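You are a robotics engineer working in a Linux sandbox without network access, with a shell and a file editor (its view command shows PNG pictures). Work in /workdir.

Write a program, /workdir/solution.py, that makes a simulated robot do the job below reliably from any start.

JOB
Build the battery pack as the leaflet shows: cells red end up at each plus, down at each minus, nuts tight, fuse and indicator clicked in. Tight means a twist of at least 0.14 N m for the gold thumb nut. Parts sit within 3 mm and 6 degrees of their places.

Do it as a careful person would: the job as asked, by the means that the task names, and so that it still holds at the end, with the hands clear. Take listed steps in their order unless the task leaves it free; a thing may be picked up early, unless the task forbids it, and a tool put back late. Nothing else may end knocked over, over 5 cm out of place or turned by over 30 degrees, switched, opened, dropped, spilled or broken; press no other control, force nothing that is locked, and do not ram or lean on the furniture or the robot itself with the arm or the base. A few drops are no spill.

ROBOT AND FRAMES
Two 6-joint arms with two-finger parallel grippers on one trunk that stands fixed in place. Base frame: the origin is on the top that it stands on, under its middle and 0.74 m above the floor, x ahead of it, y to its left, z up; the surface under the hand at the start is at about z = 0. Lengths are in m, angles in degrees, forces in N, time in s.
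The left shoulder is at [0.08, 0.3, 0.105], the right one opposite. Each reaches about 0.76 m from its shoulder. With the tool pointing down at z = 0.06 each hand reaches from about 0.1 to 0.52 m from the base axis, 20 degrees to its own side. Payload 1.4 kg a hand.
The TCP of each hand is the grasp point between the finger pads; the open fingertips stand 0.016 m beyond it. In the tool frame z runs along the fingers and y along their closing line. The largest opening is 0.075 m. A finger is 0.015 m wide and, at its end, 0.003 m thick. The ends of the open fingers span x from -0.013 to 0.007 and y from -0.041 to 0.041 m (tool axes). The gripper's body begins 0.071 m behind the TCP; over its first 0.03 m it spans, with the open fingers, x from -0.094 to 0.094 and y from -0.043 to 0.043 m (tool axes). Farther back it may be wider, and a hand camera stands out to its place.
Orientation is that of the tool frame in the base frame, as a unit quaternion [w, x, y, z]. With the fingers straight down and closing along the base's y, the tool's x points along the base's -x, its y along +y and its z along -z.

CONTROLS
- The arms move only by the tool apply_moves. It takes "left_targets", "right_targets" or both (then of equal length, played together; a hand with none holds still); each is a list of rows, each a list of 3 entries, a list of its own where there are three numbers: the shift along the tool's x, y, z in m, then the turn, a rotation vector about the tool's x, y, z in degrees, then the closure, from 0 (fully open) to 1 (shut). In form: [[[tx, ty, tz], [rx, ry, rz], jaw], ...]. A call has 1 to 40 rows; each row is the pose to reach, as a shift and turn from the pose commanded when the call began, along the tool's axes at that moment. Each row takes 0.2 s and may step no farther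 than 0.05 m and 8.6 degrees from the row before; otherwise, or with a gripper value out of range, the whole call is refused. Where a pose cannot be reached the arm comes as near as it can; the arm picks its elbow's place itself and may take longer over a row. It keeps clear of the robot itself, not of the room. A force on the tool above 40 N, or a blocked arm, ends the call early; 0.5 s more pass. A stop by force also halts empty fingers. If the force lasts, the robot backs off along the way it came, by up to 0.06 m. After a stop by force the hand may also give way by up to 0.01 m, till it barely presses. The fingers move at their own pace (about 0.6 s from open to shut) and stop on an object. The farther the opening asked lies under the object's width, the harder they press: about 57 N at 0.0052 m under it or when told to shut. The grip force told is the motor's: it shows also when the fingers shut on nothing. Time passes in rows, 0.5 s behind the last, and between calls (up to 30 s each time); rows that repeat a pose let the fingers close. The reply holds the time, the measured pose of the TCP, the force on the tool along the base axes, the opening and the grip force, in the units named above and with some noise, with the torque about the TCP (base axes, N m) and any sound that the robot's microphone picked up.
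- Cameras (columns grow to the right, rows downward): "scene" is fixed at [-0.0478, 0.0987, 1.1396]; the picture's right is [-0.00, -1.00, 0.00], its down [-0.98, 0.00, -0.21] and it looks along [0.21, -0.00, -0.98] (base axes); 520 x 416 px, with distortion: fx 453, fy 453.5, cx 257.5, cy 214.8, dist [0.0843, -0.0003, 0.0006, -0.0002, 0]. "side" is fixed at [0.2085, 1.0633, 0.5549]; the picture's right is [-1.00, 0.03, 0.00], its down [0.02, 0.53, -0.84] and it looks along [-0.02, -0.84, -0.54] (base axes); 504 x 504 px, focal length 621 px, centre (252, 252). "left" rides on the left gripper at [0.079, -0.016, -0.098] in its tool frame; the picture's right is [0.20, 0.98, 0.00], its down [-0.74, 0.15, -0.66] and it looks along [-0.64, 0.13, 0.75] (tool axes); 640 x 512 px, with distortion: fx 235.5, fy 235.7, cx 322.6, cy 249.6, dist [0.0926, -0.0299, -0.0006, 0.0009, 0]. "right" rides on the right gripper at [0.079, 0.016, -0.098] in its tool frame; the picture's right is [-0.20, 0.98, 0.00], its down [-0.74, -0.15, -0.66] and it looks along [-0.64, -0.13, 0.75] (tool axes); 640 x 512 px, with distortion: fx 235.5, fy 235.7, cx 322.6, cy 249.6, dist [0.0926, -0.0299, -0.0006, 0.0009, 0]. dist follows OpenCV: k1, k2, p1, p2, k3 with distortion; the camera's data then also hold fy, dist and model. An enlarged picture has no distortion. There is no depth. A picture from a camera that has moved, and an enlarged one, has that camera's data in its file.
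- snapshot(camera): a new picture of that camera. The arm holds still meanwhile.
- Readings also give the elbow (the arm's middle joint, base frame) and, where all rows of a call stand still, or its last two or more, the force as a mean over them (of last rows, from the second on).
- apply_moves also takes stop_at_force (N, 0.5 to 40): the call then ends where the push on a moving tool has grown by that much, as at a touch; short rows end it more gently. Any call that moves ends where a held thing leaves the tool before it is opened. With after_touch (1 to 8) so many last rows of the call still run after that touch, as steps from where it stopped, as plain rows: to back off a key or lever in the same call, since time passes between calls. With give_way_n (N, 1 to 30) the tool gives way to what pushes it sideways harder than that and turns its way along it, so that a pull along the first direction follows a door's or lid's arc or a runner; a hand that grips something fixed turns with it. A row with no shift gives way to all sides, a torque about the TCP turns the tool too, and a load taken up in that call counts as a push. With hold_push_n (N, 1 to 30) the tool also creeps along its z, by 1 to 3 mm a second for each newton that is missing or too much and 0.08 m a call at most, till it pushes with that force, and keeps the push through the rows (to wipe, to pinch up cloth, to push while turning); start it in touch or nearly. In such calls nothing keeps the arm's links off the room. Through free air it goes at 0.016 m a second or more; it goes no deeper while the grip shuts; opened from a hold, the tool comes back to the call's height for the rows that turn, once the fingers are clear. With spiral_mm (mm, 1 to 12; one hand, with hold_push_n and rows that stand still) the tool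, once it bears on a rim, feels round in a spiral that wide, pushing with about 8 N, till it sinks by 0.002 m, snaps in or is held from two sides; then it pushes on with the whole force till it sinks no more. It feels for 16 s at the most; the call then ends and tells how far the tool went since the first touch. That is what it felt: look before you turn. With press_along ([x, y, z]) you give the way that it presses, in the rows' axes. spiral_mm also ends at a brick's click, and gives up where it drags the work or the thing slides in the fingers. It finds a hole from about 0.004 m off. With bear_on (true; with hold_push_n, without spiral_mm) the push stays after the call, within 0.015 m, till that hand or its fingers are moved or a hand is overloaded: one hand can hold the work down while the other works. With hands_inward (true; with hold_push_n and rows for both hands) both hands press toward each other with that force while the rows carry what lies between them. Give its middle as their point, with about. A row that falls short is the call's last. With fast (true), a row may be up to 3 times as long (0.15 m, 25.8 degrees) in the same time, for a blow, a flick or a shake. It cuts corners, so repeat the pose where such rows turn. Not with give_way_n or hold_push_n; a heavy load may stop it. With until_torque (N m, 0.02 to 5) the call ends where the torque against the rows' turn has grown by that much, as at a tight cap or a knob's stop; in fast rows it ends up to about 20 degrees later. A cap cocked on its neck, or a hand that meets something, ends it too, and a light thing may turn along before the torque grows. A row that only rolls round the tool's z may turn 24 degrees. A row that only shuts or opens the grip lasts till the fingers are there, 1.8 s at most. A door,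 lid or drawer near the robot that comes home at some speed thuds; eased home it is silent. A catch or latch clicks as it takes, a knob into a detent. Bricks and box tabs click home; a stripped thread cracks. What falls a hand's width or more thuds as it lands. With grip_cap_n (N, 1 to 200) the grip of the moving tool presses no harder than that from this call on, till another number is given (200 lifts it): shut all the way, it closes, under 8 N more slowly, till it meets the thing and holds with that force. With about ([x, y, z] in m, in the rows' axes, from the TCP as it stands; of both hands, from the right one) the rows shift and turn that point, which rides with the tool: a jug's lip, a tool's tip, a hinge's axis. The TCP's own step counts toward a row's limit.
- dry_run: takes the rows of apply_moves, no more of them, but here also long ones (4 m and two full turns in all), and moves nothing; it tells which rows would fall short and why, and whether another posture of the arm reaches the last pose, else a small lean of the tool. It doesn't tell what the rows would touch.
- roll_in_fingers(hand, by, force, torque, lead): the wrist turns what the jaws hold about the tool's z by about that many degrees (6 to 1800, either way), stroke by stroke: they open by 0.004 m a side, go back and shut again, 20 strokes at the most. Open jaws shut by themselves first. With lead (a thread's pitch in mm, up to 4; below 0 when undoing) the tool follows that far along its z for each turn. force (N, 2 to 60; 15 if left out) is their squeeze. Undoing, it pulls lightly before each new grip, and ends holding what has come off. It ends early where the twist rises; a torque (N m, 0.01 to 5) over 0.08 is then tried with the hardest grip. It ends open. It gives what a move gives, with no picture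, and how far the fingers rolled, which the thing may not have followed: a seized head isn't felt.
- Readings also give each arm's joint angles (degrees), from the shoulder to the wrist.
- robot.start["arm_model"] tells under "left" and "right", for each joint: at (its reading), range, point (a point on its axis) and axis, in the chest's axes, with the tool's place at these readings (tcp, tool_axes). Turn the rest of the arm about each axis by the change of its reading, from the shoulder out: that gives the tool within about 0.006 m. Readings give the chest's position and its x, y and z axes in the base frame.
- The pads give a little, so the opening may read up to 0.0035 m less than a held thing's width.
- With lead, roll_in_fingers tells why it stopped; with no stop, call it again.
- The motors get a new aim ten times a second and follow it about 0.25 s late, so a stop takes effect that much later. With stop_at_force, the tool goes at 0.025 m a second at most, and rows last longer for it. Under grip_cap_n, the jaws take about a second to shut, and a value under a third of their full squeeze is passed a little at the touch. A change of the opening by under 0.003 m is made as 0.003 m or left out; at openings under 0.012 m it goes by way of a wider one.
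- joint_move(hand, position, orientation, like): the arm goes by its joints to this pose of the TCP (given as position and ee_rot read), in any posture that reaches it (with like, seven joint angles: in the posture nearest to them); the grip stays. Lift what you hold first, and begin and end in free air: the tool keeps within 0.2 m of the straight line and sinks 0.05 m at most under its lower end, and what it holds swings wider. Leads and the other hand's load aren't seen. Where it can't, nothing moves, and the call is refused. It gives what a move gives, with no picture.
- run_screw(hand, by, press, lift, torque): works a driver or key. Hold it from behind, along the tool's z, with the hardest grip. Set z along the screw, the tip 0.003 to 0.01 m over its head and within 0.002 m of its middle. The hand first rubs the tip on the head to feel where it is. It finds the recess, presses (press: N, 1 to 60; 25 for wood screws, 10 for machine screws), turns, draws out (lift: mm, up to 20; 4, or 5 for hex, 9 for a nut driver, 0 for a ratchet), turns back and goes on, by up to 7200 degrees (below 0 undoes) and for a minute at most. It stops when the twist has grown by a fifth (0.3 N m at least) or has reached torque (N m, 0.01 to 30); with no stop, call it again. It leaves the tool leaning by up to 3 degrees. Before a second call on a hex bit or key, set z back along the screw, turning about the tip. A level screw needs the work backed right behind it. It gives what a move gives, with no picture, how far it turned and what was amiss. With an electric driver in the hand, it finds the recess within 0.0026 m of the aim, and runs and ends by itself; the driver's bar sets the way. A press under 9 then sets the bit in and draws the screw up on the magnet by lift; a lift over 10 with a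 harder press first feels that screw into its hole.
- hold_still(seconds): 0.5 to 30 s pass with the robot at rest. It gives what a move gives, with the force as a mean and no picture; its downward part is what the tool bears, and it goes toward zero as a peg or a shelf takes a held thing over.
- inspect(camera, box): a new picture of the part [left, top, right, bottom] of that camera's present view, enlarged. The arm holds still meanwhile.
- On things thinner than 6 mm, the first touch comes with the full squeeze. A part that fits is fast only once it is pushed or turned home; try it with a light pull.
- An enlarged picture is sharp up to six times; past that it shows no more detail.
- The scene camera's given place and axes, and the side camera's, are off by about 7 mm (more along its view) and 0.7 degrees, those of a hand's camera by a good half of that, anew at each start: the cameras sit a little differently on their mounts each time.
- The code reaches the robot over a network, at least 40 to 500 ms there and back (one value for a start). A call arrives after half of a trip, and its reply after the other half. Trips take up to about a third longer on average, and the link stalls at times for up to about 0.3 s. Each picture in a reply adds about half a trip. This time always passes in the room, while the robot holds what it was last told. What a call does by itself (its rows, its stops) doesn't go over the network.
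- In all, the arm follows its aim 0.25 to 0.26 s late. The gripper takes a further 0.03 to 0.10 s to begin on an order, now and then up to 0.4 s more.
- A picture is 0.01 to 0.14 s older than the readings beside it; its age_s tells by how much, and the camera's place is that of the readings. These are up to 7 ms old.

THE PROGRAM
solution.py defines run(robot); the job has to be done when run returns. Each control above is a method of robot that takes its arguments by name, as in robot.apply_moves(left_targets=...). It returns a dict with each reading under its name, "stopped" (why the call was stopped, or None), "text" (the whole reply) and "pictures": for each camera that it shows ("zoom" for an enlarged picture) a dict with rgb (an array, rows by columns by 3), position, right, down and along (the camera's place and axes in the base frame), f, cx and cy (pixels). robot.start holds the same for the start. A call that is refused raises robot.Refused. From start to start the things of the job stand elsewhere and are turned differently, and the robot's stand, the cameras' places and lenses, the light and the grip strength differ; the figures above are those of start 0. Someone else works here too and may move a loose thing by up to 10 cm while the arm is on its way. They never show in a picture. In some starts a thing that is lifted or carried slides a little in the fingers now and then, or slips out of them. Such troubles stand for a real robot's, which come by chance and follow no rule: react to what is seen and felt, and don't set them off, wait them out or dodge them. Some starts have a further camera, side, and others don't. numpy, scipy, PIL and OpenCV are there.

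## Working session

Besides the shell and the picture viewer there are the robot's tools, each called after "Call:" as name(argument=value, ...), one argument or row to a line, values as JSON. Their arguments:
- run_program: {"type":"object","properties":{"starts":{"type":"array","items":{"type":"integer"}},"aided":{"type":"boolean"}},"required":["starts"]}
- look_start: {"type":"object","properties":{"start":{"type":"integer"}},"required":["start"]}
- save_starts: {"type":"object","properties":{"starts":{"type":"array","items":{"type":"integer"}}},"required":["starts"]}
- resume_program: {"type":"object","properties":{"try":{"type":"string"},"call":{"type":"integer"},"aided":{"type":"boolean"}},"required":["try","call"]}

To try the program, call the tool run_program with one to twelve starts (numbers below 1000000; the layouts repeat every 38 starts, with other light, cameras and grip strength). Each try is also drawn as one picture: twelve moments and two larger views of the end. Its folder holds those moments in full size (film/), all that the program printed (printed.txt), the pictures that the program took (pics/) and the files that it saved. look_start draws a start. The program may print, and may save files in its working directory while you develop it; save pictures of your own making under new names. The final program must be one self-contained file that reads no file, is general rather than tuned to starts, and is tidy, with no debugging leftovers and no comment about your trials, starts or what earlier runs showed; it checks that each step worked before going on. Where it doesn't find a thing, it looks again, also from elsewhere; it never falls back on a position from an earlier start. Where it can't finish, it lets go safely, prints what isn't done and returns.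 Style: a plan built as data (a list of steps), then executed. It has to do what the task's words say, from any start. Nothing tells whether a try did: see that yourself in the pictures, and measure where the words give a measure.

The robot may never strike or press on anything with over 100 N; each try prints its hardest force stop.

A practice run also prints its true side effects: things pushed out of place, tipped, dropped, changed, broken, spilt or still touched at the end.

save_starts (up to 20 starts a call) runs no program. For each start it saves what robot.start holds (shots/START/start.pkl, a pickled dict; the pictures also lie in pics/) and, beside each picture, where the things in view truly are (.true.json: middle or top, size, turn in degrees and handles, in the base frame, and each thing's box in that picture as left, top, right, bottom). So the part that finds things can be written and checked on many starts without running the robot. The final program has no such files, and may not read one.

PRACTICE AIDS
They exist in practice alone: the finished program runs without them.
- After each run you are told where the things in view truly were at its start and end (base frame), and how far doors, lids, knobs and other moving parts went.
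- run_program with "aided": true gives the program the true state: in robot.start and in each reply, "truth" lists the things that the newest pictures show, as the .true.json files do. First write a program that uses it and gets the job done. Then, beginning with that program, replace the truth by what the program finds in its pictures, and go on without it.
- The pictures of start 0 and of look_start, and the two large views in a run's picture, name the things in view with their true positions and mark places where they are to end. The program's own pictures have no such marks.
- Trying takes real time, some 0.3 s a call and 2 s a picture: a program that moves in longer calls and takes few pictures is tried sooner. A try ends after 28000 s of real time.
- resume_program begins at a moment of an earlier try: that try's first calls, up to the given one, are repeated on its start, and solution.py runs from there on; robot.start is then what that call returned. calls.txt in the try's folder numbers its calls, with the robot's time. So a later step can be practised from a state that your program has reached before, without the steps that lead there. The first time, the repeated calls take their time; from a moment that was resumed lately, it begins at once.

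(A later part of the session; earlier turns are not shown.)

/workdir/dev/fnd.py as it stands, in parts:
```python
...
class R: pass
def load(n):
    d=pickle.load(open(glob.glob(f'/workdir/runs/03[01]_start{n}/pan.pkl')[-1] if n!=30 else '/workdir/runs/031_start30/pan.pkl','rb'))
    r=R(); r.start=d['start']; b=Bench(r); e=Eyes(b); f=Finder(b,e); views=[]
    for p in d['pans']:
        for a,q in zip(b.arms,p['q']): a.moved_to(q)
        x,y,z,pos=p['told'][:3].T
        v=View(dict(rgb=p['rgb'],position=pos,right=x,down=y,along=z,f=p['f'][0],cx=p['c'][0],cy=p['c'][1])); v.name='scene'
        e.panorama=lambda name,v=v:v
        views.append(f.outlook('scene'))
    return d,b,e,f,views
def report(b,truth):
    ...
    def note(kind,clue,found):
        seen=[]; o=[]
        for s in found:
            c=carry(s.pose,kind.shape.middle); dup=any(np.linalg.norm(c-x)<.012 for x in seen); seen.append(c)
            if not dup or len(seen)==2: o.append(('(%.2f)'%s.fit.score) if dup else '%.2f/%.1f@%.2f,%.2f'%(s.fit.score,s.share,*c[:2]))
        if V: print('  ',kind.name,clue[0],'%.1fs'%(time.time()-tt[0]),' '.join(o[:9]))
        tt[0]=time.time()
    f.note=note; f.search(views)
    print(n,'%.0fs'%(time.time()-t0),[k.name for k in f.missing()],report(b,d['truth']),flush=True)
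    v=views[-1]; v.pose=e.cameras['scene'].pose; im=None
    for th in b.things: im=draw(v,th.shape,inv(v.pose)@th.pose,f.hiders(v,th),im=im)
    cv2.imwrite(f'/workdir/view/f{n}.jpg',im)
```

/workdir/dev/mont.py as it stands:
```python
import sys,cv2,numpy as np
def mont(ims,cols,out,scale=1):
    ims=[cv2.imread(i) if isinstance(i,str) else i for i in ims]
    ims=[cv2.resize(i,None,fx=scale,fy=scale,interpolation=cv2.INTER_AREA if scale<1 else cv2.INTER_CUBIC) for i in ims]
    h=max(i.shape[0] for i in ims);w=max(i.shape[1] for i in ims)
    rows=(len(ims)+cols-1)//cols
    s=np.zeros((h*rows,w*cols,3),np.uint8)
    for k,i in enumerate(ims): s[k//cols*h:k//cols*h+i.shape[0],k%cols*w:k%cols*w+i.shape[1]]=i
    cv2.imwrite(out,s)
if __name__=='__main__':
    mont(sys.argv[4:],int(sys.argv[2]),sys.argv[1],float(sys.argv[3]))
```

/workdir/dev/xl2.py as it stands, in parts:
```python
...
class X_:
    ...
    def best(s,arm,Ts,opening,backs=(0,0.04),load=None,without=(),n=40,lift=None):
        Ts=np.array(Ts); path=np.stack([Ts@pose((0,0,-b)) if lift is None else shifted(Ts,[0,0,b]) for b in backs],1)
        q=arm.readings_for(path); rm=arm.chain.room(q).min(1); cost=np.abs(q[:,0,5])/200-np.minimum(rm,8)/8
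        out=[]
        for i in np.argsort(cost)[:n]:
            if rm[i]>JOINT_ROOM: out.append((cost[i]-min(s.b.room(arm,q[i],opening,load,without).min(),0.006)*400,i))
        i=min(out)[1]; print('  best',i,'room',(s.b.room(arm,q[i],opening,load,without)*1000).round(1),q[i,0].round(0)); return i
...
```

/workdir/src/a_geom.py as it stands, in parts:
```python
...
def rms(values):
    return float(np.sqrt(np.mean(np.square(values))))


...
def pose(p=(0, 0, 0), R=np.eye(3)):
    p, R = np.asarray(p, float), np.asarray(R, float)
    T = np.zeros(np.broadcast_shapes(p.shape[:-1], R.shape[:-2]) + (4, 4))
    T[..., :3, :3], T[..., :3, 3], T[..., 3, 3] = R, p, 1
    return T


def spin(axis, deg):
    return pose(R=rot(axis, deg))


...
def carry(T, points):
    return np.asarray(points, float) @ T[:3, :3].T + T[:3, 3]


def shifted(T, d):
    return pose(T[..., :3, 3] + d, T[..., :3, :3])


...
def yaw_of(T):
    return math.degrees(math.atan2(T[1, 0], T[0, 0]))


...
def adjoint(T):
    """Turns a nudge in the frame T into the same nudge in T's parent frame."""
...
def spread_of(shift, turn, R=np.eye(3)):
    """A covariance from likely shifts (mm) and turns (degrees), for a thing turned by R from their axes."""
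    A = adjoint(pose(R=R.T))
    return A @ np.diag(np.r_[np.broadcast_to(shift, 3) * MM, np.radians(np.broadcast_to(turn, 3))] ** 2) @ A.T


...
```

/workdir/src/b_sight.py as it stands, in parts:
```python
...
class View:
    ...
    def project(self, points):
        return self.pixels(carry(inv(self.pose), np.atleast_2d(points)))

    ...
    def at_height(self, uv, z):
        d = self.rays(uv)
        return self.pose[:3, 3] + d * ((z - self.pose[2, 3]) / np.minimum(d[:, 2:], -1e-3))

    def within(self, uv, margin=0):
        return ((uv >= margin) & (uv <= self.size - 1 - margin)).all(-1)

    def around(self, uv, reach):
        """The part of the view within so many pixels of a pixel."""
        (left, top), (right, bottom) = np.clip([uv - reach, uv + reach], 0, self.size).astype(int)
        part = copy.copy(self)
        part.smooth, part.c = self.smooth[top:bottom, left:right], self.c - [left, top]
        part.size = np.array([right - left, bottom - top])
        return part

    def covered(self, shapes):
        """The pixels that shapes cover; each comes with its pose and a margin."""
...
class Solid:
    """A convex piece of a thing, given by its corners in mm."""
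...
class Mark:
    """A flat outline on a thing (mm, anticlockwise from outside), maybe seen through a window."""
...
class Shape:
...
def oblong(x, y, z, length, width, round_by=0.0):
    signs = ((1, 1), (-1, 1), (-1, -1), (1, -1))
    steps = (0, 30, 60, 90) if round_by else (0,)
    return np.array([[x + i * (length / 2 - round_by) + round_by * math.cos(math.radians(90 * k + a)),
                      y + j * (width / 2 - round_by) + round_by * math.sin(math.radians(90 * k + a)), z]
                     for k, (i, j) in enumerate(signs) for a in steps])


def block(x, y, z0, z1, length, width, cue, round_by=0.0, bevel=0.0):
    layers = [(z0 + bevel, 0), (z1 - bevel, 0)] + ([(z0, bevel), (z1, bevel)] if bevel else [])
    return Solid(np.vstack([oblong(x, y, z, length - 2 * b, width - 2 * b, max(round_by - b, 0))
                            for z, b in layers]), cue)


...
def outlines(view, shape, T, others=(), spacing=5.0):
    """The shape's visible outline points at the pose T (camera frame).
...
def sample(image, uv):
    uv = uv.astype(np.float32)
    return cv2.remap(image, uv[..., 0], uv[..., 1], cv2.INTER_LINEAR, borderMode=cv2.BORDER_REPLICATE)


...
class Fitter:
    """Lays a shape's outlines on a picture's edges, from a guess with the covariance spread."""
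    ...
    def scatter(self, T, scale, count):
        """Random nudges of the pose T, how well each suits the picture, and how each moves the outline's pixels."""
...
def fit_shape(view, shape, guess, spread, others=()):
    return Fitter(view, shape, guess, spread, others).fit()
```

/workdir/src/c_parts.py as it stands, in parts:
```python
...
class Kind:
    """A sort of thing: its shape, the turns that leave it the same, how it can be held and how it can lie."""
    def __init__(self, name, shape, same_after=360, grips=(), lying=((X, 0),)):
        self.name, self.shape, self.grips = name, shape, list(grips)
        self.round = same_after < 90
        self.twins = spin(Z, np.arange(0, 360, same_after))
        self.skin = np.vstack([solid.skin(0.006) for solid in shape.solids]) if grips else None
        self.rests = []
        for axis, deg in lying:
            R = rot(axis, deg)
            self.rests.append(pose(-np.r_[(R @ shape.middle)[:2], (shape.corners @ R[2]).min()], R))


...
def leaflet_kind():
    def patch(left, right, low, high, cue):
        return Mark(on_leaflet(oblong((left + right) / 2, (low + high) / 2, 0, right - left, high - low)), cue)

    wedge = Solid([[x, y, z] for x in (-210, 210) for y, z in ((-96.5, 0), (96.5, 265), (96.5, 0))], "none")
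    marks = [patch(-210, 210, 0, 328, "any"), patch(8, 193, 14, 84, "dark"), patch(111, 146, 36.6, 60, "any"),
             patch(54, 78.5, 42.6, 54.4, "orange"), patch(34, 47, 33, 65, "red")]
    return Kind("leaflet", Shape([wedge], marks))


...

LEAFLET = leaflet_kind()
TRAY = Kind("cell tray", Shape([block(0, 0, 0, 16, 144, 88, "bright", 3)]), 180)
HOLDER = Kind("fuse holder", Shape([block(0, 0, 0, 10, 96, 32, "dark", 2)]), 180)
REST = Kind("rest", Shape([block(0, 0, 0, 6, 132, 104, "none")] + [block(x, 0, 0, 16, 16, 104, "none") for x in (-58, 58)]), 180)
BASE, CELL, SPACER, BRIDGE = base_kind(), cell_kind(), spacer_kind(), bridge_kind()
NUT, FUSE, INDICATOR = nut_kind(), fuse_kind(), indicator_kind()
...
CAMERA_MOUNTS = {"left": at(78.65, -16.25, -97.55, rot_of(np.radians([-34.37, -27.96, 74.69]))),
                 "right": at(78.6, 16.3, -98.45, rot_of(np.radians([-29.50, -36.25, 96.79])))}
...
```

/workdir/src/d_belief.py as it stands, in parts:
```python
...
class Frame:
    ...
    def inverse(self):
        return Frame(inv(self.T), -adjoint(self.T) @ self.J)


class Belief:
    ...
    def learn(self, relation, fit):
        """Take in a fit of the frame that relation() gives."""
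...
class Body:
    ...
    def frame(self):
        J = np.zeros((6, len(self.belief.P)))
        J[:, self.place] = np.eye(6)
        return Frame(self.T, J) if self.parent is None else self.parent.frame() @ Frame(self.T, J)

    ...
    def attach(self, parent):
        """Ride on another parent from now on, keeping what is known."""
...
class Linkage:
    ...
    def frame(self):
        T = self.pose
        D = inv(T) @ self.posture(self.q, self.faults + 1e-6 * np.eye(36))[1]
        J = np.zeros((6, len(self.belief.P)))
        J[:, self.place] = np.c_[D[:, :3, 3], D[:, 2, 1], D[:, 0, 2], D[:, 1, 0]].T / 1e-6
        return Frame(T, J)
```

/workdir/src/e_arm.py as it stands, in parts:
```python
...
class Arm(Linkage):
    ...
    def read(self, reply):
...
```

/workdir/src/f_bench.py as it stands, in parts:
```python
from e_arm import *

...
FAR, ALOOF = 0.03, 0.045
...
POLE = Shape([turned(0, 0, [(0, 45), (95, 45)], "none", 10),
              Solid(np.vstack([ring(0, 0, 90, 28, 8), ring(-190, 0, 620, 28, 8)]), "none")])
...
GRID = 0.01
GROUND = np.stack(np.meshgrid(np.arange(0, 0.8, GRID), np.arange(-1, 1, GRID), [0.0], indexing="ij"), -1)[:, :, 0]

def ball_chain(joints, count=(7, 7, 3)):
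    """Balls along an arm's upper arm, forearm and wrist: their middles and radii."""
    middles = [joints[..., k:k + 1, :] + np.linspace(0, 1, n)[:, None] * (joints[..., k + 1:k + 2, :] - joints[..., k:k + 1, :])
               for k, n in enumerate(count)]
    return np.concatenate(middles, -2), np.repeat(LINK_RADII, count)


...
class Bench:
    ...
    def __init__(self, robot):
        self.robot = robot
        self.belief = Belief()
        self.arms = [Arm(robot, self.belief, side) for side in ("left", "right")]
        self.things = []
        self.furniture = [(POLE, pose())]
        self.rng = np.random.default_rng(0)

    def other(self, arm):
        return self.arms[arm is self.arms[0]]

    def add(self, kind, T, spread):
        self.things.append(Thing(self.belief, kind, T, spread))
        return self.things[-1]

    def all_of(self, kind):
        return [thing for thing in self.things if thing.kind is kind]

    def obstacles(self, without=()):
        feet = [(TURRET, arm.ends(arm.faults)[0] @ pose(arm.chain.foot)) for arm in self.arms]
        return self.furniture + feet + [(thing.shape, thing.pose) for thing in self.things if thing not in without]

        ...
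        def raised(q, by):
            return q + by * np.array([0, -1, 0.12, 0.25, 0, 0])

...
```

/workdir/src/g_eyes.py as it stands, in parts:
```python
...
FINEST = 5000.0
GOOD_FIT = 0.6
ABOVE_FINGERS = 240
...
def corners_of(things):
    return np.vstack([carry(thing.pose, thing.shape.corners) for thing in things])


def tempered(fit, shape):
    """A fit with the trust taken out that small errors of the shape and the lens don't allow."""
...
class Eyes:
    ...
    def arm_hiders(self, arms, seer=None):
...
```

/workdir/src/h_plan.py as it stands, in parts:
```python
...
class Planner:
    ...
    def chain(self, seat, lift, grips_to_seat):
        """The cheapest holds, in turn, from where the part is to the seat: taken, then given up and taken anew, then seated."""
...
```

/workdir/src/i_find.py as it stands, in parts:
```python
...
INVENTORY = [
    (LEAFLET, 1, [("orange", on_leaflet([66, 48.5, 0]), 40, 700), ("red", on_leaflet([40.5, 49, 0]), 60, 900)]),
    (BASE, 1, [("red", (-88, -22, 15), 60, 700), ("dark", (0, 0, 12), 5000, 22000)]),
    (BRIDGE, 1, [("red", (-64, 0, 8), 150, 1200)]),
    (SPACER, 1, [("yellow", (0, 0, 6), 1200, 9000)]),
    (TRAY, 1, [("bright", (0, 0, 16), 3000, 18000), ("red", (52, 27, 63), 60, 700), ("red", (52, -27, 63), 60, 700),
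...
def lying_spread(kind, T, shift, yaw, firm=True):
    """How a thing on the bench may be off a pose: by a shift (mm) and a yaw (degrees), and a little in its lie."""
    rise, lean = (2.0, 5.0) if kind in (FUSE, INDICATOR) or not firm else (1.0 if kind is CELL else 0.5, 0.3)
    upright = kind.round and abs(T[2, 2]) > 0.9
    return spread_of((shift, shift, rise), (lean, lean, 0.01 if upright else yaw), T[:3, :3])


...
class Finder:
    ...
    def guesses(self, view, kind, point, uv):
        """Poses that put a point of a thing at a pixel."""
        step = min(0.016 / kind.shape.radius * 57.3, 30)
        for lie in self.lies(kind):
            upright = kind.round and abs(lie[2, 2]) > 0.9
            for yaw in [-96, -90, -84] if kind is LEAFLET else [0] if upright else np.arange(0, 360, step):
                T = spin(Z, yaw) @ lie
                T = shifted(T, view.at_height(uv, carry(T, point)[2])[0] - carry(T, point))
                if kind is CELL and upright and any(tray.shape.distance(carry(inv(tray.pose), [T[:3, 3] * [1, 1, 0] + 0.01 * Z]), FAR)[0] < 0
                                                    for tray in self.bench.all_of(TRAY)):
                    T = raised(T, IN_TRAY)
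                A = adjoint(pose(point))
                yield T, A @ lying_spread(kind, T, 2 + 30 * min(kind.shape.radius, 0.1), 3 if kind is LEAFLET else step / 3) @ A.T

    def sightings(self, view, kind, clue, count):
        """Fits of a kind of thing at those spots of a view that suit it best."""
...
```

View /workdir/view/f1.jpg

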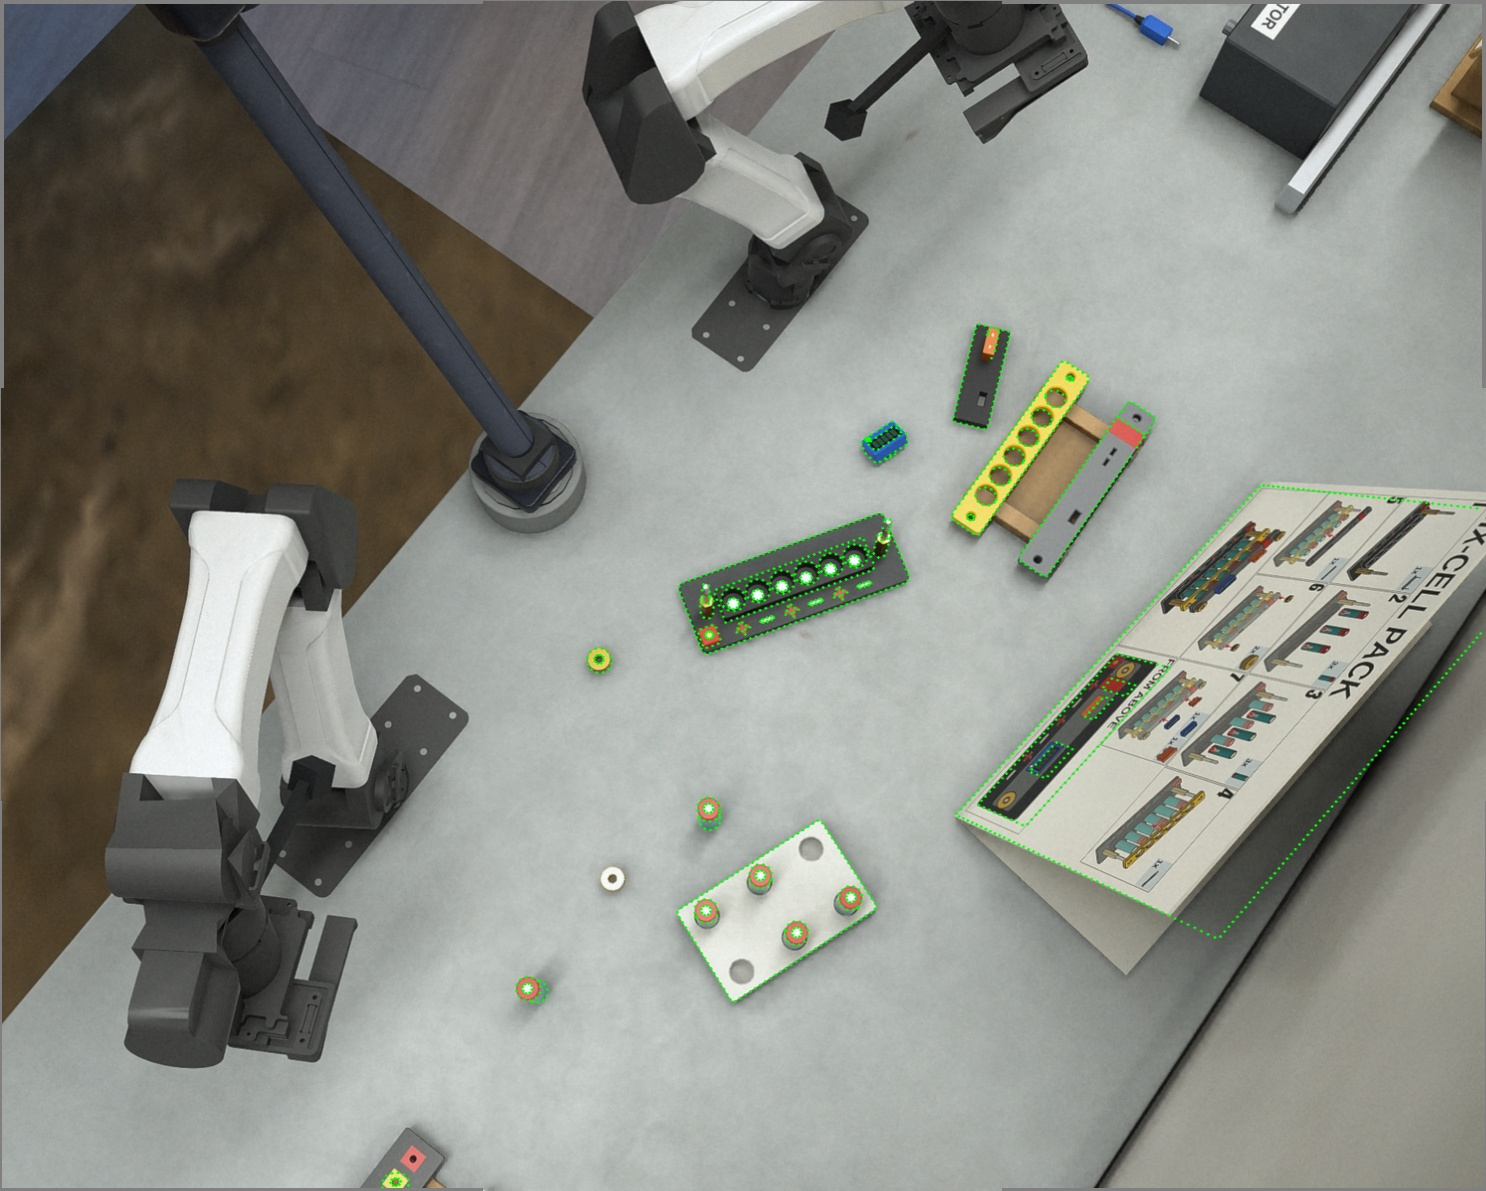

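```bash
cd /workdir; export OMP_NUM_THREADS=1; cat > dev/t4.py <<'E'
from fnd import *
import c_parts
data=[]
for n in (1,3,8,10,19,24,30,31,33,35):
    d,b,e,f,views=load(n); v=views[1]
    s=f.sightings(v,LEAFLET,INVENTORY[0][2][0],-1); s=max(s,key=lambda s:s.fit.score); data.append((v,s.pose)); print(n,'%.2f'%s.fit.score,s.pose[:3,3],yaw_of(s.pose),[t['centre'] for t in d['truth'] if t['name']=='leaflet'])
def shape(th,L,k):
    def patch(l,r,lo,hi,cue): return Mark(oblong((l+r)/2,(lo+hi)/2,0,r-l,hi-lo)@rot(X,th).T+[0,-96.5,0],cue)
    return Shape([Solid([[x,y,z] for x in(-210,210) for y,z in((-96.5,0),(0,20),(96.5,0))],'none')],[patch(-210,210,0,L,'any'),patch(8,193,14*k,84*k,'dark'),patch(111,146,36.6*k,60*k,'any'),patch(54,78.5,42.6*k,54.4*k,'orange'),patch(34,47,33*k,65*k,'red')])
for th,L in ((54,328),(58,312),(63,297),(66,290),(70,282)):
  for k in (L/328,):
    sh=shape(th,L,k); o=[]
    for v,T in data:
        fit=fit_shape(v,sh,inv(v.pose)@T,spread_of((8,8,3),(.5,.5,3),T[:3,:3])); o.append(fit.score)
    print(th,L,k,np.array(o),np.mean(o))
E
python3 dev/t4.py
```

```text
1 0.60 [0.6  0.18 0.  ] -96.9044633865571 []
3 0.67 [0.58 0.55 0.  ] -97.84702963494561 []
8 0.68 [ 0.55 -0.31  0.  ] -90.66024677255197 []
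10 0.60 [ 0.52 -0.05  0.  ] -90.66257775473699 []
19 0.58 [ 0.57 -0.05  0.  ] -83.62041874505742 []
24 0.65 [0.61 0.16 0.  ] -85.25319009659322 []
30 0.49 [0.62 0.65 0.  ] -95.4495456341511 []
31 0.59 [0.49 0.06 0.  ] -89.0997797795129 []
33 0.63 [ 0.59  0.51 -0.  ] -88.94406320169435 []
35 0.78 [0.61 0.18 0.  ] -91.60721525808219 []
54 328 1.0 [0.63 0.78 0.75 0.72 0.66 0.69 0.72 0.62 0.67 0.78] 0.7023838921147051
58 312 0.9512195121951219 [0.97 0.92 0.98 0.9  0.92 0.95 0.76 0.9  0.99 0.95] 0.9234319958050033
63 297 0.9054878048780488 [0.61 0.56 0.58 0.97 0.98 0.98 0.99 0.97 0.66 0.87] 0.8193468979538544
66 290 0.8841463414634146 [0.48 0.53 0.54 0.63 0.65 0.63 0.82 0.69 0.7  0.69] 0.6355875103864539
70 282 0.8597560975609756 [0.46 0.44 0.5  0.62 0.61 0.6  0.52 0.68 0.42 0.56] 0.541097470629964
```

```bash
cd /workdir; export OMP_NUM_THREADS=1; python3 - <<'E'
p='src/c_parts.py'; s=open(p).read()
old=s[s.index('    wedge = Solid([[x, y, z] for x in (-210'):s.index('LEAFLET = leaflet_kind()')]
new='''    sheet = patch(-210, 210, 0, 297, "any")
    stand = Solid(np.vstack([sheet.outline / MM, [[-210, 200, 0], [210, 200, 0]]]), "none")
    return Kind("leaflet", Shape([stand], [sheet, patch(8, 193, 12.7, 76, "dark"), patch(111, 146, 33.1, 54.3, "any"),
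                                           patch(54, 78.5, 38.6, 49.3, "orange"), patch(34, 47, 30, 59, "red")]))


def on_leaflet(points):
    """Points on the leaflet's sloping sheet, from their places across it and up it."""
    return np.asarray(points, float) @ rot(X, 60).T


'''
s=s.replace(old,new)
s=s.replace('''            self.rests.append(pose(-np.r_[(R @ shape.middle)[:2], (shape.corners @ R[2]).min()], R))''','''            self.rests.append(pose(-np.r_[(R @ shape.middle)[:2], (shape.corners @ R[2]).min()], R))''')
open(p,'w').write(s)
p='src/i_find.py'; s=open(p).read()
s=s.replace('on_leaflet([66, 48.5, 0])','on_leaflet([66, 44, 0])').replace('on_leaflet([40.5, 49, 0])','on_leaflet([40.5, 44.5, 0])')
s=s.replace('''    upright = kind.round and abs(T[2, 2]) > 0.9
    return spread_of((shift''','''    if kind is LEAFLET:
        return spread_of((shift, shift, 1.0), (4.0, 0.3, yaw))
    upright = kind.round and abs(T[2, 2]) > 0.9
    return spread_of((shift''')
s=s.replace('''                A = adjoint(pose(point))
''','''                A = adjoint(pose(point * [1, kind is not LEAFLET, kind is not LEAFLET]))
''')
open(p,'w').write(s)
E
cat > dev/t4.py <<'E'
from fnd import *
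for n in (1,3,8,10,19,24,30,31,33,35):
    d,b,e,f,views=load(n); v=views[1]
    s=f.sightings(v,LEAFLET,INVENTORY[0][2][0],-1); print(n,['%.2f'%x.fit.score for x in s],end=' '); s=max(s,key=lambda s:s.fit.score);  print(s.pose[:3,3]*1000,yaw_of(s.pose),60+np.degrees(np.arcsin(s.pose[2,1])))
E
python3 dev/t4.py
```

```text
1 ['0.90', '0.90', '0.90'] [505.29 186.43   0.14] -96.91781044259464 58.14089663191683
3 ['0.96', '0.96', '0.96'] [488.21 558.82   0.76] -97.95546057408235 58.66549549161577
8 ['0.98', '0.98', '0.98'] [ 454.33 -308.56    3.36] -90.54100664139821 58.82016847469552
10 ['0.98', '0.98', '0.98'] [427.11 -47.74  -1.45] -89.8213488427646 58.402020447369885
19 ['0.91', '0.91', '0.91'] [464.38 -58.02  10.86] -84.40190132361532 57.32961974740193
24 ['0.95', '0.95', '0.95'] [511.13 150.25   4.31] -85.07341902479935 57.940866604609376
30 ['0.98', '0.98', '0.98'] [512.57 665.28  13.49] -92.1819464848269 60.27212941869685
31 ['0.98', '0.98', '0.98'] [394.5   60.59   0.44] -89.8306091334497 58.49291195651743
33 ['0.86', '0.86', '0.86'] [488.94 505.26   3.31] -88.72151831432252 57.951669248560904
35 ['0.94', '0.94', '0.95'] [516.65 180.74   1.17] -91.34058484625119 60.96628666063769
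```

```bash
cd /workdir; export OMP_NUM_THREADS=1; python3 - <<'E'
p='src/c_parts.py'; s=open(p).read()
s=s.replace("rot(X, 60).T","rot(X, 58.5).T")
open(p,'w').write(s)
E
cat > src/i_find.py <<'E'
from h_plan import *

# ------------------------------------------------------- finding the things

HUES = {"red": (-14, 11), "orange": (11, 33), "yellow": (33, 70), "blue": (198, 245)}
WORK_RADIUS = 0.53
REST_HEIGHT, REST_SPAN, IN_TRAY, IN_HOLDER = 0.016, 0.07, 0.004, 0.003
FIXTURES = (LEAFLET, TRAY, HOLDER, REST)

# What is looked for: the kind, how many, and the spots that give it away (colour, place on it in mm, area in mm2).
INVENTORY = [
    (LEAFLET, 1, [("orange", on_leaflet([66, 44, 0]), 40, 700), ("red", on_leaflet([40.5, 44.5, 0]), 60, 900)]),
    (BASE, 1, [("dark", (0, 0, 12), 5000, 22000), ("red", (-88, -22, 15), 60, 700)]),
    (BRIDGE, 1, [("red", (-64, 0, 8), 150, 1200)]),
    (SPACER, 1, [("yellow", (0, 0, 6), 1200, 9000)]),
    (TRAY, 1, [("bright", (0, 0, 16), 3000, 18000)] + [("red", (x, 27, 63), 60, 700) for x in (-52, 0, 52)]),
    (CELL, 6, [("red", (0, 0, 60), 50, 800)]),
    (INDICATOR, 1, [("blue", (0, 0, 13), 100, 1500)]),
    (FUSE, 1, [("orange", (0, 0, 15.5), 60, 800)]),
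    (HOLDER, 1, [("dark", (0, 0, 8), 1200, 6000)]),
    (NUT, 2, [("yellow", (0, 0, 9), 30, 700), ("bright", (0, 0, 13), 60, 600), ("dark", (0, 0, 13), 8, 150)]),
]


def tints(view):
    """The picture's hue, saturation and value, with the table's colour taken as white."""
    uv = view.project(GROUND[(GROUND[..., 0] > 0.1) & (GROUND[..., 0] < 0.45)])
    column, row = uv[view.within(uv)].astype(int).T
    table = np.median(view.smooth[row, column], 0) if len(row) else view.smooth.mean((0, 1))
    return np.moveaxis(cv2.cvtColor(view.smooth / np.maximum(table, 1), cv2.COLOR_RGB2HSV), 2, 0)


def spots_in(view):
    """For each colour, the middles of its patches and their areas (square radians)."""
    hue, saturation, value = tints(view)
    level = value / np.maximum(cv2.resize(ndimage.median_filter(value[::16, ::16], 21), value.shape[::-1]), 0.01)
    masks = {name: ((hue - low) % 360 < high - low) & (saturation > 0.3) & (value > 0.15) for name, (low, high) in HUES.items()}
    masks.update(dark=(level < 0.6) & (saturation < 0.5), bright=level > 1.12)
    spots = {}
    for name, mask in masks.items():
        mask = cv2.morphologyEx(mask.astype(np.uint8), cv2.MORPH_OPEN, np.ones((3, 3)))
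        _, _, stats, middles = cv2.connectedComponentsWithStats(mask)
        spots[name] = (middles[1:], stats[1:, cv2.CC_STAT_AREA] / view.f.prod())
    return spots


def unevenness(view):
    """For each cell of the ground, whether the view shows anything but bare table there."""
    _, saturation, value = tints(view)
    log = np.log(value + 0.05)
    steps = cv2.morphologyEx(log, cv2.MORPH_GRADIENT, np.ones((5, 5)))
    odd = (saturation > 0.22) | (np.abs(log) > 0.7) | (steps > 0.22) | view.covered(view.arms)
    uv = view.project(GROUND.reshape(-1, 3)).reshape(*GROUND.shape[:2], 2)
    share = sample(cv2.blur(odd.astype(np.float32), (9, 9)), uv)
    return (share > 0.3) | ~view.within(uv, 12)


def lying_spread(kind, T, shift, yaw, disturbed=False):
    """How a thing on the bench may be off a pose: by a shift (mm) and a yaw (degrees), and a little in its lie."""
    rise, lean = {LEAFLET: (4.0, 1.5), FUSE: (1.5, 4.0), INDICATOR: (2.0, 5.0), CELL: (1.0, 0.3)}.get(kind, (0.5, 0.3))
    if disturbed and kind.grips:
        rise, lean = max(rise, 3.0), max(lean, 3.0)
    upright = kind.round and abs(T[2, 2]) > 0.9
    return spread_of((shift, shift, rise), (lean, lean, 0.01 if upright else yaw), T[:3, :3])


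class Sighting:
    """A fit in a view, the share of the outline that was in sight, and how unusual that way of lying is."""

    def __init__(self, view, fit, share, oddity):
        self.view, self.fit, self.share = view, fit, share
        self.merit = fit.score * min(share / 0.7, 1) - oddity


class Finder:
    """Finds things in wide views by their colours and outlines."""

    def __init__(self, bench, eyes):
        self.bench, self.eyes = bench, eyes
        self.disturbed = False

    def prepared(self, view):
        view.arms = [(shape, T, 0.012 if view.name not in CAMERA_MOUNTS else grow)
                     for shape, T, grow in self.eyes.arm_hiders(self.bench.arms, view.name)]
        view.spots = spots_in(view)
        return view

    def wanting(self, kind, count):
        return count - len(self.bench.all_of(kind))

    def missing(self):
        return [kind for kind, count, _ in INVENTORY if self.wanting(kind, count)]

    def hiders(self, view, thing=None):
        found = [(other.shape, other.pose, 0.001) for other in self.bench.things if other is not thing] + view.arms
        return [(shape, inv(view.pose) @ T, grow) for shape, T, grow in found]

    def over(self, kind, point):
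        """Whether a point is above a fixture."""
        return any((np.abs(carry(inv(fixture.pose), point))[:2] < fixture.shape.half[:2]).all() for fixture in self.bench.all_of(kind))

    def lies(self, kind):
        """The ways in which a kind of thing may lie, the usual ones first, and how odd each is."""
        usual = [pose()] if kind in FIXTURES + (BASE,) else kind.rests[:1] + [pose(IN_HOLDER * Z)] * (kind is FUSE)
        return [(lie, 0.0) for lie in usual] + [(lie, 0.04) for lie in kind.rests[1:] if self.disturbed]

    def perch(self, kind, T):
        """The height of what a thing at the pose T stands on."""
        if kind in (SPACER, BRIDGE):
            return REST_HEIGHT if self.over(REST, T[:3, 3]) or not self.bench.all_of(REST) else 0.0
        return IN_TRAY if kind is CELL and T[2, 2] > 0.9 and self.over(TRAY, T[:3, 3]) else 0.0

    def guesses(self, view, kind, point, uv):
        """Poses that put a point of a thing at a pixel, with their spreads and oddities."""
        step = min(math.degrees(0.016 / kind.shape.radius), 30)
        A = adjoint(pose(point * (X if kind is LEAFLET else 1)))
        for lie, oddity in self.lies(kind):
            upright = kind.round and abs(lie[2, 2]) > 0.9
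            whole = 180 if len(kind.twins) == 2 and abs(lie[2, 2]) > 0.9 and not point[:2].any() else 360
            for yaw in (-98, -90, -82) if kind is LEAFLET else (0,) if upright else np.arange(0, whole, step):
                T = spin(Z, yaw) @ lie
                for _ in range(2):
                    T = raised(T, lie[2, 3] + self.perch(kind, T) - T[2, 3])
                    T = shifted(T, view.at_height(uv, carry(T, point)[2])[0] - carry(T, point))
                spread = lying_spread(kind, T, 2 + 30 * min(kind.shape.radius, 0.1), max(step / 3, 3), self.disturbed)
                yield T, A @ spread @ A.T, oddity

    def sightings(self, view, kind, clue, count):
        """Fits of a kind of thing at those spots of a view that suit it best."""
        colour, point, least, most = clue
        point, (middles, areas) = np.array(point) * MM, view.spots[colour]
        places = view.at_height(middles, point[2])
        far = np.linalg.norm(places - view.pose[:3, 3], axis=1)
        sizes = areas * far ** 2 / MM ** 2
        taken = view.covered([(thing.shape, thing.pose, 0.001) for thing in self.bench.things if thing.kind not in FIXTURES[1:]])
        likely = (sizes > least) & (sizes < most) & ~taken[middles[:, 1].astype(int), middles[:, 0].astype(int)]
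        likely &= (places[:, 0] > -0.02) & (places[:, 0] < 0.7)
        for base in self.bench.all_of(BASE):
            likely &= np.linalg.norm(places - base.pose[:3, 3], axis=1) < WORK_RADIUS
        options = []
        for k in np.flatnonzero(likely):
            part = view.around(middles[k], (2 * kind.shape.radius + 0.02) * view.f[0] / far[k] + 10)
            trials = {}
            for T, spread, oddity in self.guesses(view, kind, point, middles[k]):
                fitter = Fitter(part, kind.shape, inv(view.pose) @ T, spread)
                trials.setdefault(round(T[2, 2], 1), []).append((fitter.scatter(fitter.guess, 1.0, 120)[1].max(), oddity, fitter))
            options += [trial for group in trials.values() for trial in sorted(group, key=lambda trial: -trial[0])[:3]]
        hiders, found = self.hiders(view), []
        for _, oddity, fitter in sorted(options, key=lambda option: -option[0])[:(3 * count + 4) * (1 + self.disturbed)]:
            fit = fit_shape(fitter.view, kind.shape, fitter.guess, 2 * fitter.spread, hiders)
            found.append(Sighting(view, fit, fit.count / max(len(outlines(fitter.view, kind.shape, fit.T)[0]), 1), oddity))
        return found

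    def clashes(self, kind, T):
        """Whether a thing at that pose would be inside another."""
        inside = carry(T, kind.shape.middle + 0.3 * (kind.shape.corners - kind.shape.middle))
        return any(other.shape.distance(carry(inv(other.pose), inside), FAR).min() < -0.002 for other in self.bench.things)

    def take_in(self, kind, sighting):
        camera, T = self.eyes.cameras[sighting.view.name], sighting.view.pose @ sighting.fit.T
        thing = self.bench.add(kind, T, lying_spread(kind, T, 40, 20, self.disturbed))
        self.bench.belief.learn(lambda: camera.frame().inverse() @ thing.frame(), tempered(sighting.fit, kind.shape))
        return thing

    def search(self, views):
        """Look in the views for all that is still wanting; gives what was found."""
        new = []
        for kind, count, clues in INVENTORY:
            for clue in clues:
                if not self.wanting(kind, count):
                    break
                for view in views:
                    view.pose = self.eyes.cameras[view.name].pose
                found = [sighting for view in views for sighting in self.sightings(view, kind, clue, self.wanting(kind, count))]
                found.sort(key=lambda sighting: -sighting.merit)
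                self.note(kind, clue, found)
                for sighting in found:
                    if (self.wanting(kind, count) and sighting.merit > SURE_FIT - 0.1 * (kind is SPACER)
                            and not self.clashes(kind, sighting.view.pose @ sighting.fit.T)):
                        new.append(self.take_in(kind, sighting))
        self.place_rest()
        return new

    def place_rest(self):
        """The rest is known from the two frames that lie on it."""
        frames = self.bench.all_of(SPACER) + self.bench.all_of(BRIDGE)
        if len(frames) == 2 and not self.bench.all_of(REST):
            spacer, bridge = frames
            side = np.sign((inv(bridge.pose) @ spacer.pose)[1, 3])
            rest = self.bench.add(REST, pose((0, side * REST_SPAN / 2, -REST_HEIGHT)), spread_of((1.5, 1.5, 0.3), 0.3))
            rest.parent = bridge
            rest.attach(None)

    def map_clutter(self, views):
        """Mark as out of bounds whatever else stands on the bench, and what could not be seen."""
        known = [thing for thing in self.bench.things if thing.kind is not LEAFLET]
        own = np.ones(GROUND.shape[:2], bool)
        for row, column in np.rint((corners_of(known) - GROUND[0, 0])[:, :2] / GRID).astype(int):
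            own[np.clip(row, 0, len(own) - 1), np.clip(column, 0, own.shape[1] - 1)] = False
        apart = ndimage.distance_transform_edt(own) * GRID
        odd = np.ones(GROUND.shape[:2], bool)
        for view in views:
            view.pose = self.eyes.cameras[view.name].pose
            odd &= unevenness(view)
        self.bench.bare = ~odd & (apart < 0.2)
        uv = views[0].project(GROUND.reshape(-1, 3)).reshape(*GROUND.shape[:2], 2)
        behind = views[0].covered([(thing.shape, thing.pose, 0.012) for thing in self.bench.things])
        odd &= (sample(behind.astype(np.uint8), uv) == 0) | ~views[0].within(uv)
        odd &= (apart > 0.08) & (GROUND[..., 0] > 0.1)
        for arm in self.bench.arms:
            odd &= np.linalg.norm(GROUND - arm.chain.foot, axis=2) > 0.15
        labels, _ = ndimage.label(ndimage.binary_closing(odd, iterations=2) | odd)
        areas = np.bincount(labels.ravel())[labels] * GRID ** 2
        heights = np.where((labels > 0) & (areas > 2.5e-4), np.minimum(0.6 * np.sqrt(areas) + 0.01, 0.1), 0)
        self.bench.clutter = Terrain(np.maximum(heights, backdrop(0.52) * (apart > 0.1)))

    def note(self, *_):
        pass
E
python3 - <<'E'
p='/workdir/src/f_bench.py'; s=open(p).read()
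s=s.replace('from e_arm import *','from scipy import ndimage\n\nfrom e_arm import *')
s=s.replace('''def ball_chain(''','''class Terrain:
    """Heights over the ground's grid, as one obstacle."""

    def __init__(self, heights):
        free = heights[..., None] < np.arange(GRID / 2, 0.5, GRID)
        self.field = ndimage.distance_transform_edt(free, GRID) - GRID / 2
        self.half = np.array(free.shape) * GRID / 2
        self.middle = GROUND[0, 0] + self.half

    def distance(self, points, far):
        cells = ((points - GROUND[0, 0]) / GRID + [0.5, 0.5, 0]).astype(int)
        return np.minimum(self.field[tuple(np.clip(cells, 0, np.array(self.field.shape) - 1).T)], far)


def backdrop(foot):
    """The heights of a slope, like a leaflet's, that begins so far ahead."""
    return np.clip((GROUND[..., 0] - foot) * 1.63, 0, 0.27)


def ball_chain(''',1)
s=s.replace('''        self.furniture = [(POLE, pose())]
''','''        self.clutter = Terrain(np.maximum(backdrop(0.4), 0.085 * (GROUND[..., 0] > 0.05)))
        self.bare = np.zeros(GROUND.shape[:2], bool)
''')
s=s.replace("return self.furniture + feet +","return [(POLE, pose()), (self.clutter, pose())] + feet +")
open(p,'w').write(s)
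p='/workdir/src/g_eyes.py'; s=open(p).read()
s=s.replace('GOOD_FIT = 0.6','GOOD_FIT, SURE_FIT = 0.6, 0.7')
open(p,'w').write(s)
p='/workdir/dev/fnd.py'; s=open(p).read()
s=s.replace("""        e.panorama=lambda name,v=v:v
        views.append(f.outlook('scene'))""","        views.append(f.prepared(v))")
s=s.replace("c=carry(s.pose,","c=carry(s.view.pose@s.fit.T,")
s=s.replace("    cv2.imwrite(f'/workdir/view/f{n}","""    f.map_clutter(views); H=(b.clutter.field<0).sum(2)
    for (i,j),hh in np.ndenumerate(H):
        u=v.project(GROUND[i,j])[0].astype(int)
        if hh and GROUND[i,j,0]<.6: cv2.circle(im,tuple(u),2+min(hh,10)//3,(0,0,255),-1)
        elif b.bare[i,j]: cv2.circle(im,tuple(u),2,(255,100,0),-1)
    cv2.imwrite(f'/workdir/view/f{n}""")
s=s.replace("    f.note=note;","""    low=[]
    ti=f.take_in; f.take_in=lambda k,s:(low.append((round(s.merit,2),k.name)),ti(k,s))[1]
    f.note=note;""").replace("report(b,d['truth']),flush","report(b,d['truth']),sorted(low)[:3],flush")
open(p,'w').write(s)
E
(python3 dev/fnd.py 1 3 8 10 19 > /tmp/a.txt 2>&1 &  python3 dev/fnd.py 24 30 31 33 35 > /tmp/b.txt 2>&1; wait); cat /tmp/a.txt /tmp/b.txt
```

```text
1 17s [] shift [ 3.2  -4.98 -0.  ]  [(0.78, 'spacer'), (0.81, 'cell'), (0.83, 'cell')]
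3 15s [] shift [-12.74   4.9   -0.  ]  [(0.8, 'bridge'), (0.83, 'cell'), (0.86, 'base')]
8 16s [] shift [-4.49  2.19 -0.  ]  [(0.84, 'base'), (0.84, 'cell'), (0.86, 'cell')]
/workdir/src/b_sight.py:318: RuntimeWarning: invalid value encountered in sqrt
  depth = float(np.clip(rms(at) / 3, 2.0, max(np.sqrt(np.linalg.eigvalsh(np.cov(uv.T))[0]) / 2, 2.0)))
Traceback (most recent call last):
  File "/workdir/dev/fnd.py", line 42, in <module>
    f.note=note; f.search(views)
                 ~~~~~~~~^^^^^^^
  File "/workdir/src/i_find.py", line 174, in search
    found = [sighting for view in views for sighting in self.sightings(view, kind, clue, self.wanting(kind, count))]
                                                        ~~~~~~~~~~~~~~^^^^^^^^^^^^^^^^^^^^^^^^^^^^^^^^^^^^^^^^^^^^^
  File "/workdir/src/i_find.py", line 150, in sightings
    fit = fit_shape(fitter.view, kind.shape, fitter.guess, 2 * fitter.spread, hiders)
  File "/workdir/src/b_sight.py", line 374, in fit_shape
    return Fitter(view, shape, guess, spread, others).fit()
           ~~~~~~~~~~~~~~~~~~~~~~~~~~~~~~~~~~~~~~~~~~~~~~^^
  File "/workdir/src/b_sight.py", line 366, in fit
    T = self.search(T, scale, 500)[0][0]
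        ~~~~~~~~~~~^^^^^^^^^^^^^^^
  File "/workdir/src/b_sight.py", line 329, in search
    trials, merit, at = self.scatter(T, scale, count)
                        ~~~~~~~~~~~~^^^^^^^^^^^^^^^^^
  File "/workdir/src/b_sight.py", line 320, in scatter
    small = cv2.resize(view.smooth, None, fx=1 / shrink, fy=1 / shrink, interpolation=cv2.INTER_AREA)
cv2.error: OpenCV(4.12.0) /io/opencv/modules/imgproc/src/resize.cpp:4211: error: (-215:Assertion failed) inv_scale_x > 0 in function 'resize'

24 18s [] shift [-2.47 -8.14 -0.  ] indicator [ 2.18  3.5  -3.17] 13 [(0.79, 'cell tray'), (0.89, 'base'), (0.89, 'cell')]
30 22s ['cell tray'] shift [ 2.36  0.68 -0.  ] cell [ 4.17 -5.65 -4.15] 4; cell [ 3.89 -6.12 -4.14] 4; cell [ 4.66 -6.15 -4.15] 4; cell [ 4.46 -6.59 -4.13] 4 [(0.77, 'cell'), (0.77, 'cell'), (0.79, 'cell')]
/workdir/src/b_sight.py:318: RuntimeWarning: invalid value encountered in sqrt
  depth = float(np.clip(rms(at) / 3, 2.0, max(np.sqrt(np.linalg.eigvalsh(np.cov(uv.T))[0]) / 2, 2.0)))
Traceback (most recent call last):
  File "/workdir/dev/fnd.py", line 42, in <module>
    f.note=note; f.search(views)
                 ~~~~~~~~^^^^^^^
  File "/workdir/src/i_find.py", line 174, in search
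    found = [sighting for view in views for sighting in self.sightings(view, kind, clue, self.wanting(kind, count))]
                                                        ~~~~~~~~~~~~~~^^^^^^^^^^^^^^^^^^^^^^^^^^^^^^^^^^^^^^^^^^^^^
  File "/workdir/src/i_find.py", line 150, in sightings
    fit = fit_shape(fitter.view, kind.shape, fitter.guess, 2 * fitter.spread, hiders)
  File "/workdir/src/b_sight.py", line 374, in fit_shape
    return Fitter(view, shape, guess, spread, others).fit()
           ~~~~~~~~~~~~~~~~~~~~~~~~~~~~~~~~~~~~~~~~~~~~~~^^
  File "/workdir/src/b_sight.py", line 366, in fit
    T = self.search(T, scale, 500)[0][0]
        ~~~~~~~~~~~^^^^^^^^^^^^^^^
  File "/workdir/src/b_sight.py", line 329, in search
    trials, merit, at = self.scatter(T, scale, count)
                        ~~~~~~~~~~~~^^^^^^^^^^^^^^^^^
  File "/workdir/src/b_sight.py", line 320, in scatter
    small = cv2.resize(view.smooth, None, fx=1 / shrink, fy=1 / shrink, interpolation=cv2.INTER_AREA)
cv2.error: OpenCV(4.12.0) /io/opencv/modules/imgproc/src/resize.cpp:4211: error: (-215:Assertion failed) inv_scale_x > 0 in function 'resize'
```

```bash
cd /workdir; export OMP_NUM_THREADS=1; python3 - <<'E'
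p='src/b_sight.py'; s=open(p).read()
s=s.replace('''        depth = float(np.clip(rms(at) / 3, 2.0, max(np.sqrt(np.linalg.eigvalsh(np.cov(uv.T))[0]) / 2, 2.0)))
        shrink = max(depth / 2, 1.0)
''','''        depth = float(np.clip(rms(at) / 3, 2.0, math.sqrt(max(np.linalg.eigvalsh(np.cov(uv.T))[0], 16)) / 2))
        shrink = depth / 2
''')
open(p,'w').write(s)
p='src/c_parts.py'; s=open(p).read()
s=s.replace('''Shape([block(0, 0, 0, 16, 144, 88, "bright", 3)]), 180)''','''Shape([block(0, 0, 0, 16, 144, 88, "none", 3)], [Mark(oblong(0, 0, 16, 144, 88, 3), "bright")]), 180)''')
open(p,'w').write(s)
E
(python3 dev/fnd.py 10 19 0 1 > /tmp/a.txt 2>&1 &  python3 dev/fnd.py 30 31 33 35 > /tmp/b.txt 2>&1; wait); cat /tmp/a.txt /tmp/b.txt; python3 dev/mont.py view/a.jpg 3 0.42 view/f{1,3,8,10,19,24,30,31,33}.jpg
```

```text
10 22s [] shift [-5.59  9.99 -0.  ] indicator [-2.81 -1.59 -4.43] 23 [(0.8, 'bridge'), (0.84, 'cell'), (0.85, 'cell tray')]
19 21s ['fuse'] shift [-2.04 -0.8  -0.  ] NO fuse [(0.8, 'cell tray'), (0.83, 'bridge'), (0.85, 'cell')]
Traceback (most recent call last):
  File "/workdir/dev/fnd.py", line 32, in <module>
    t0=time.time(); d,b,e,f,views=load(n); tt=[time.time()]
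                                  ~~~~^^^
  File "/workdir/dev/fnd.py", line 11, in load
    for p in d['pans']:
             ~^^^^^^^^
KeyError: 'pans'
30 20s ['cell tray'] shift [ 2.36  0.68 -0.  ] cell [ 4.17 -5.65 -4.15] 4; cell [ 3.89 -6.12 -4.14] 4; cell [ 4.66 -6.15 -4.15] 4; cell [ 4.46 -6.59 -4.13] 4 [(0.77, 'cell'), (0.77, 'cell'), (0.79, 'cell')]
31 19s ['fuse'] shift [-14.24   6.88  -0.  ] NO fuse [(0.76, 'bridge'), (0.84, 'cell'), (0.86, 'cell')]
33 19s [] shift [ 5.35 -5.96 -0.  ]  [(0.83, 'spacer'), (0.85, 'cell'), (0.88, 'cell')]
35 18s [] shift [ 3.55 -2.33 -0.  ]  [(0.73, 'spacer'), (0.76, 'cell'), (0.8, 'cell')]
```

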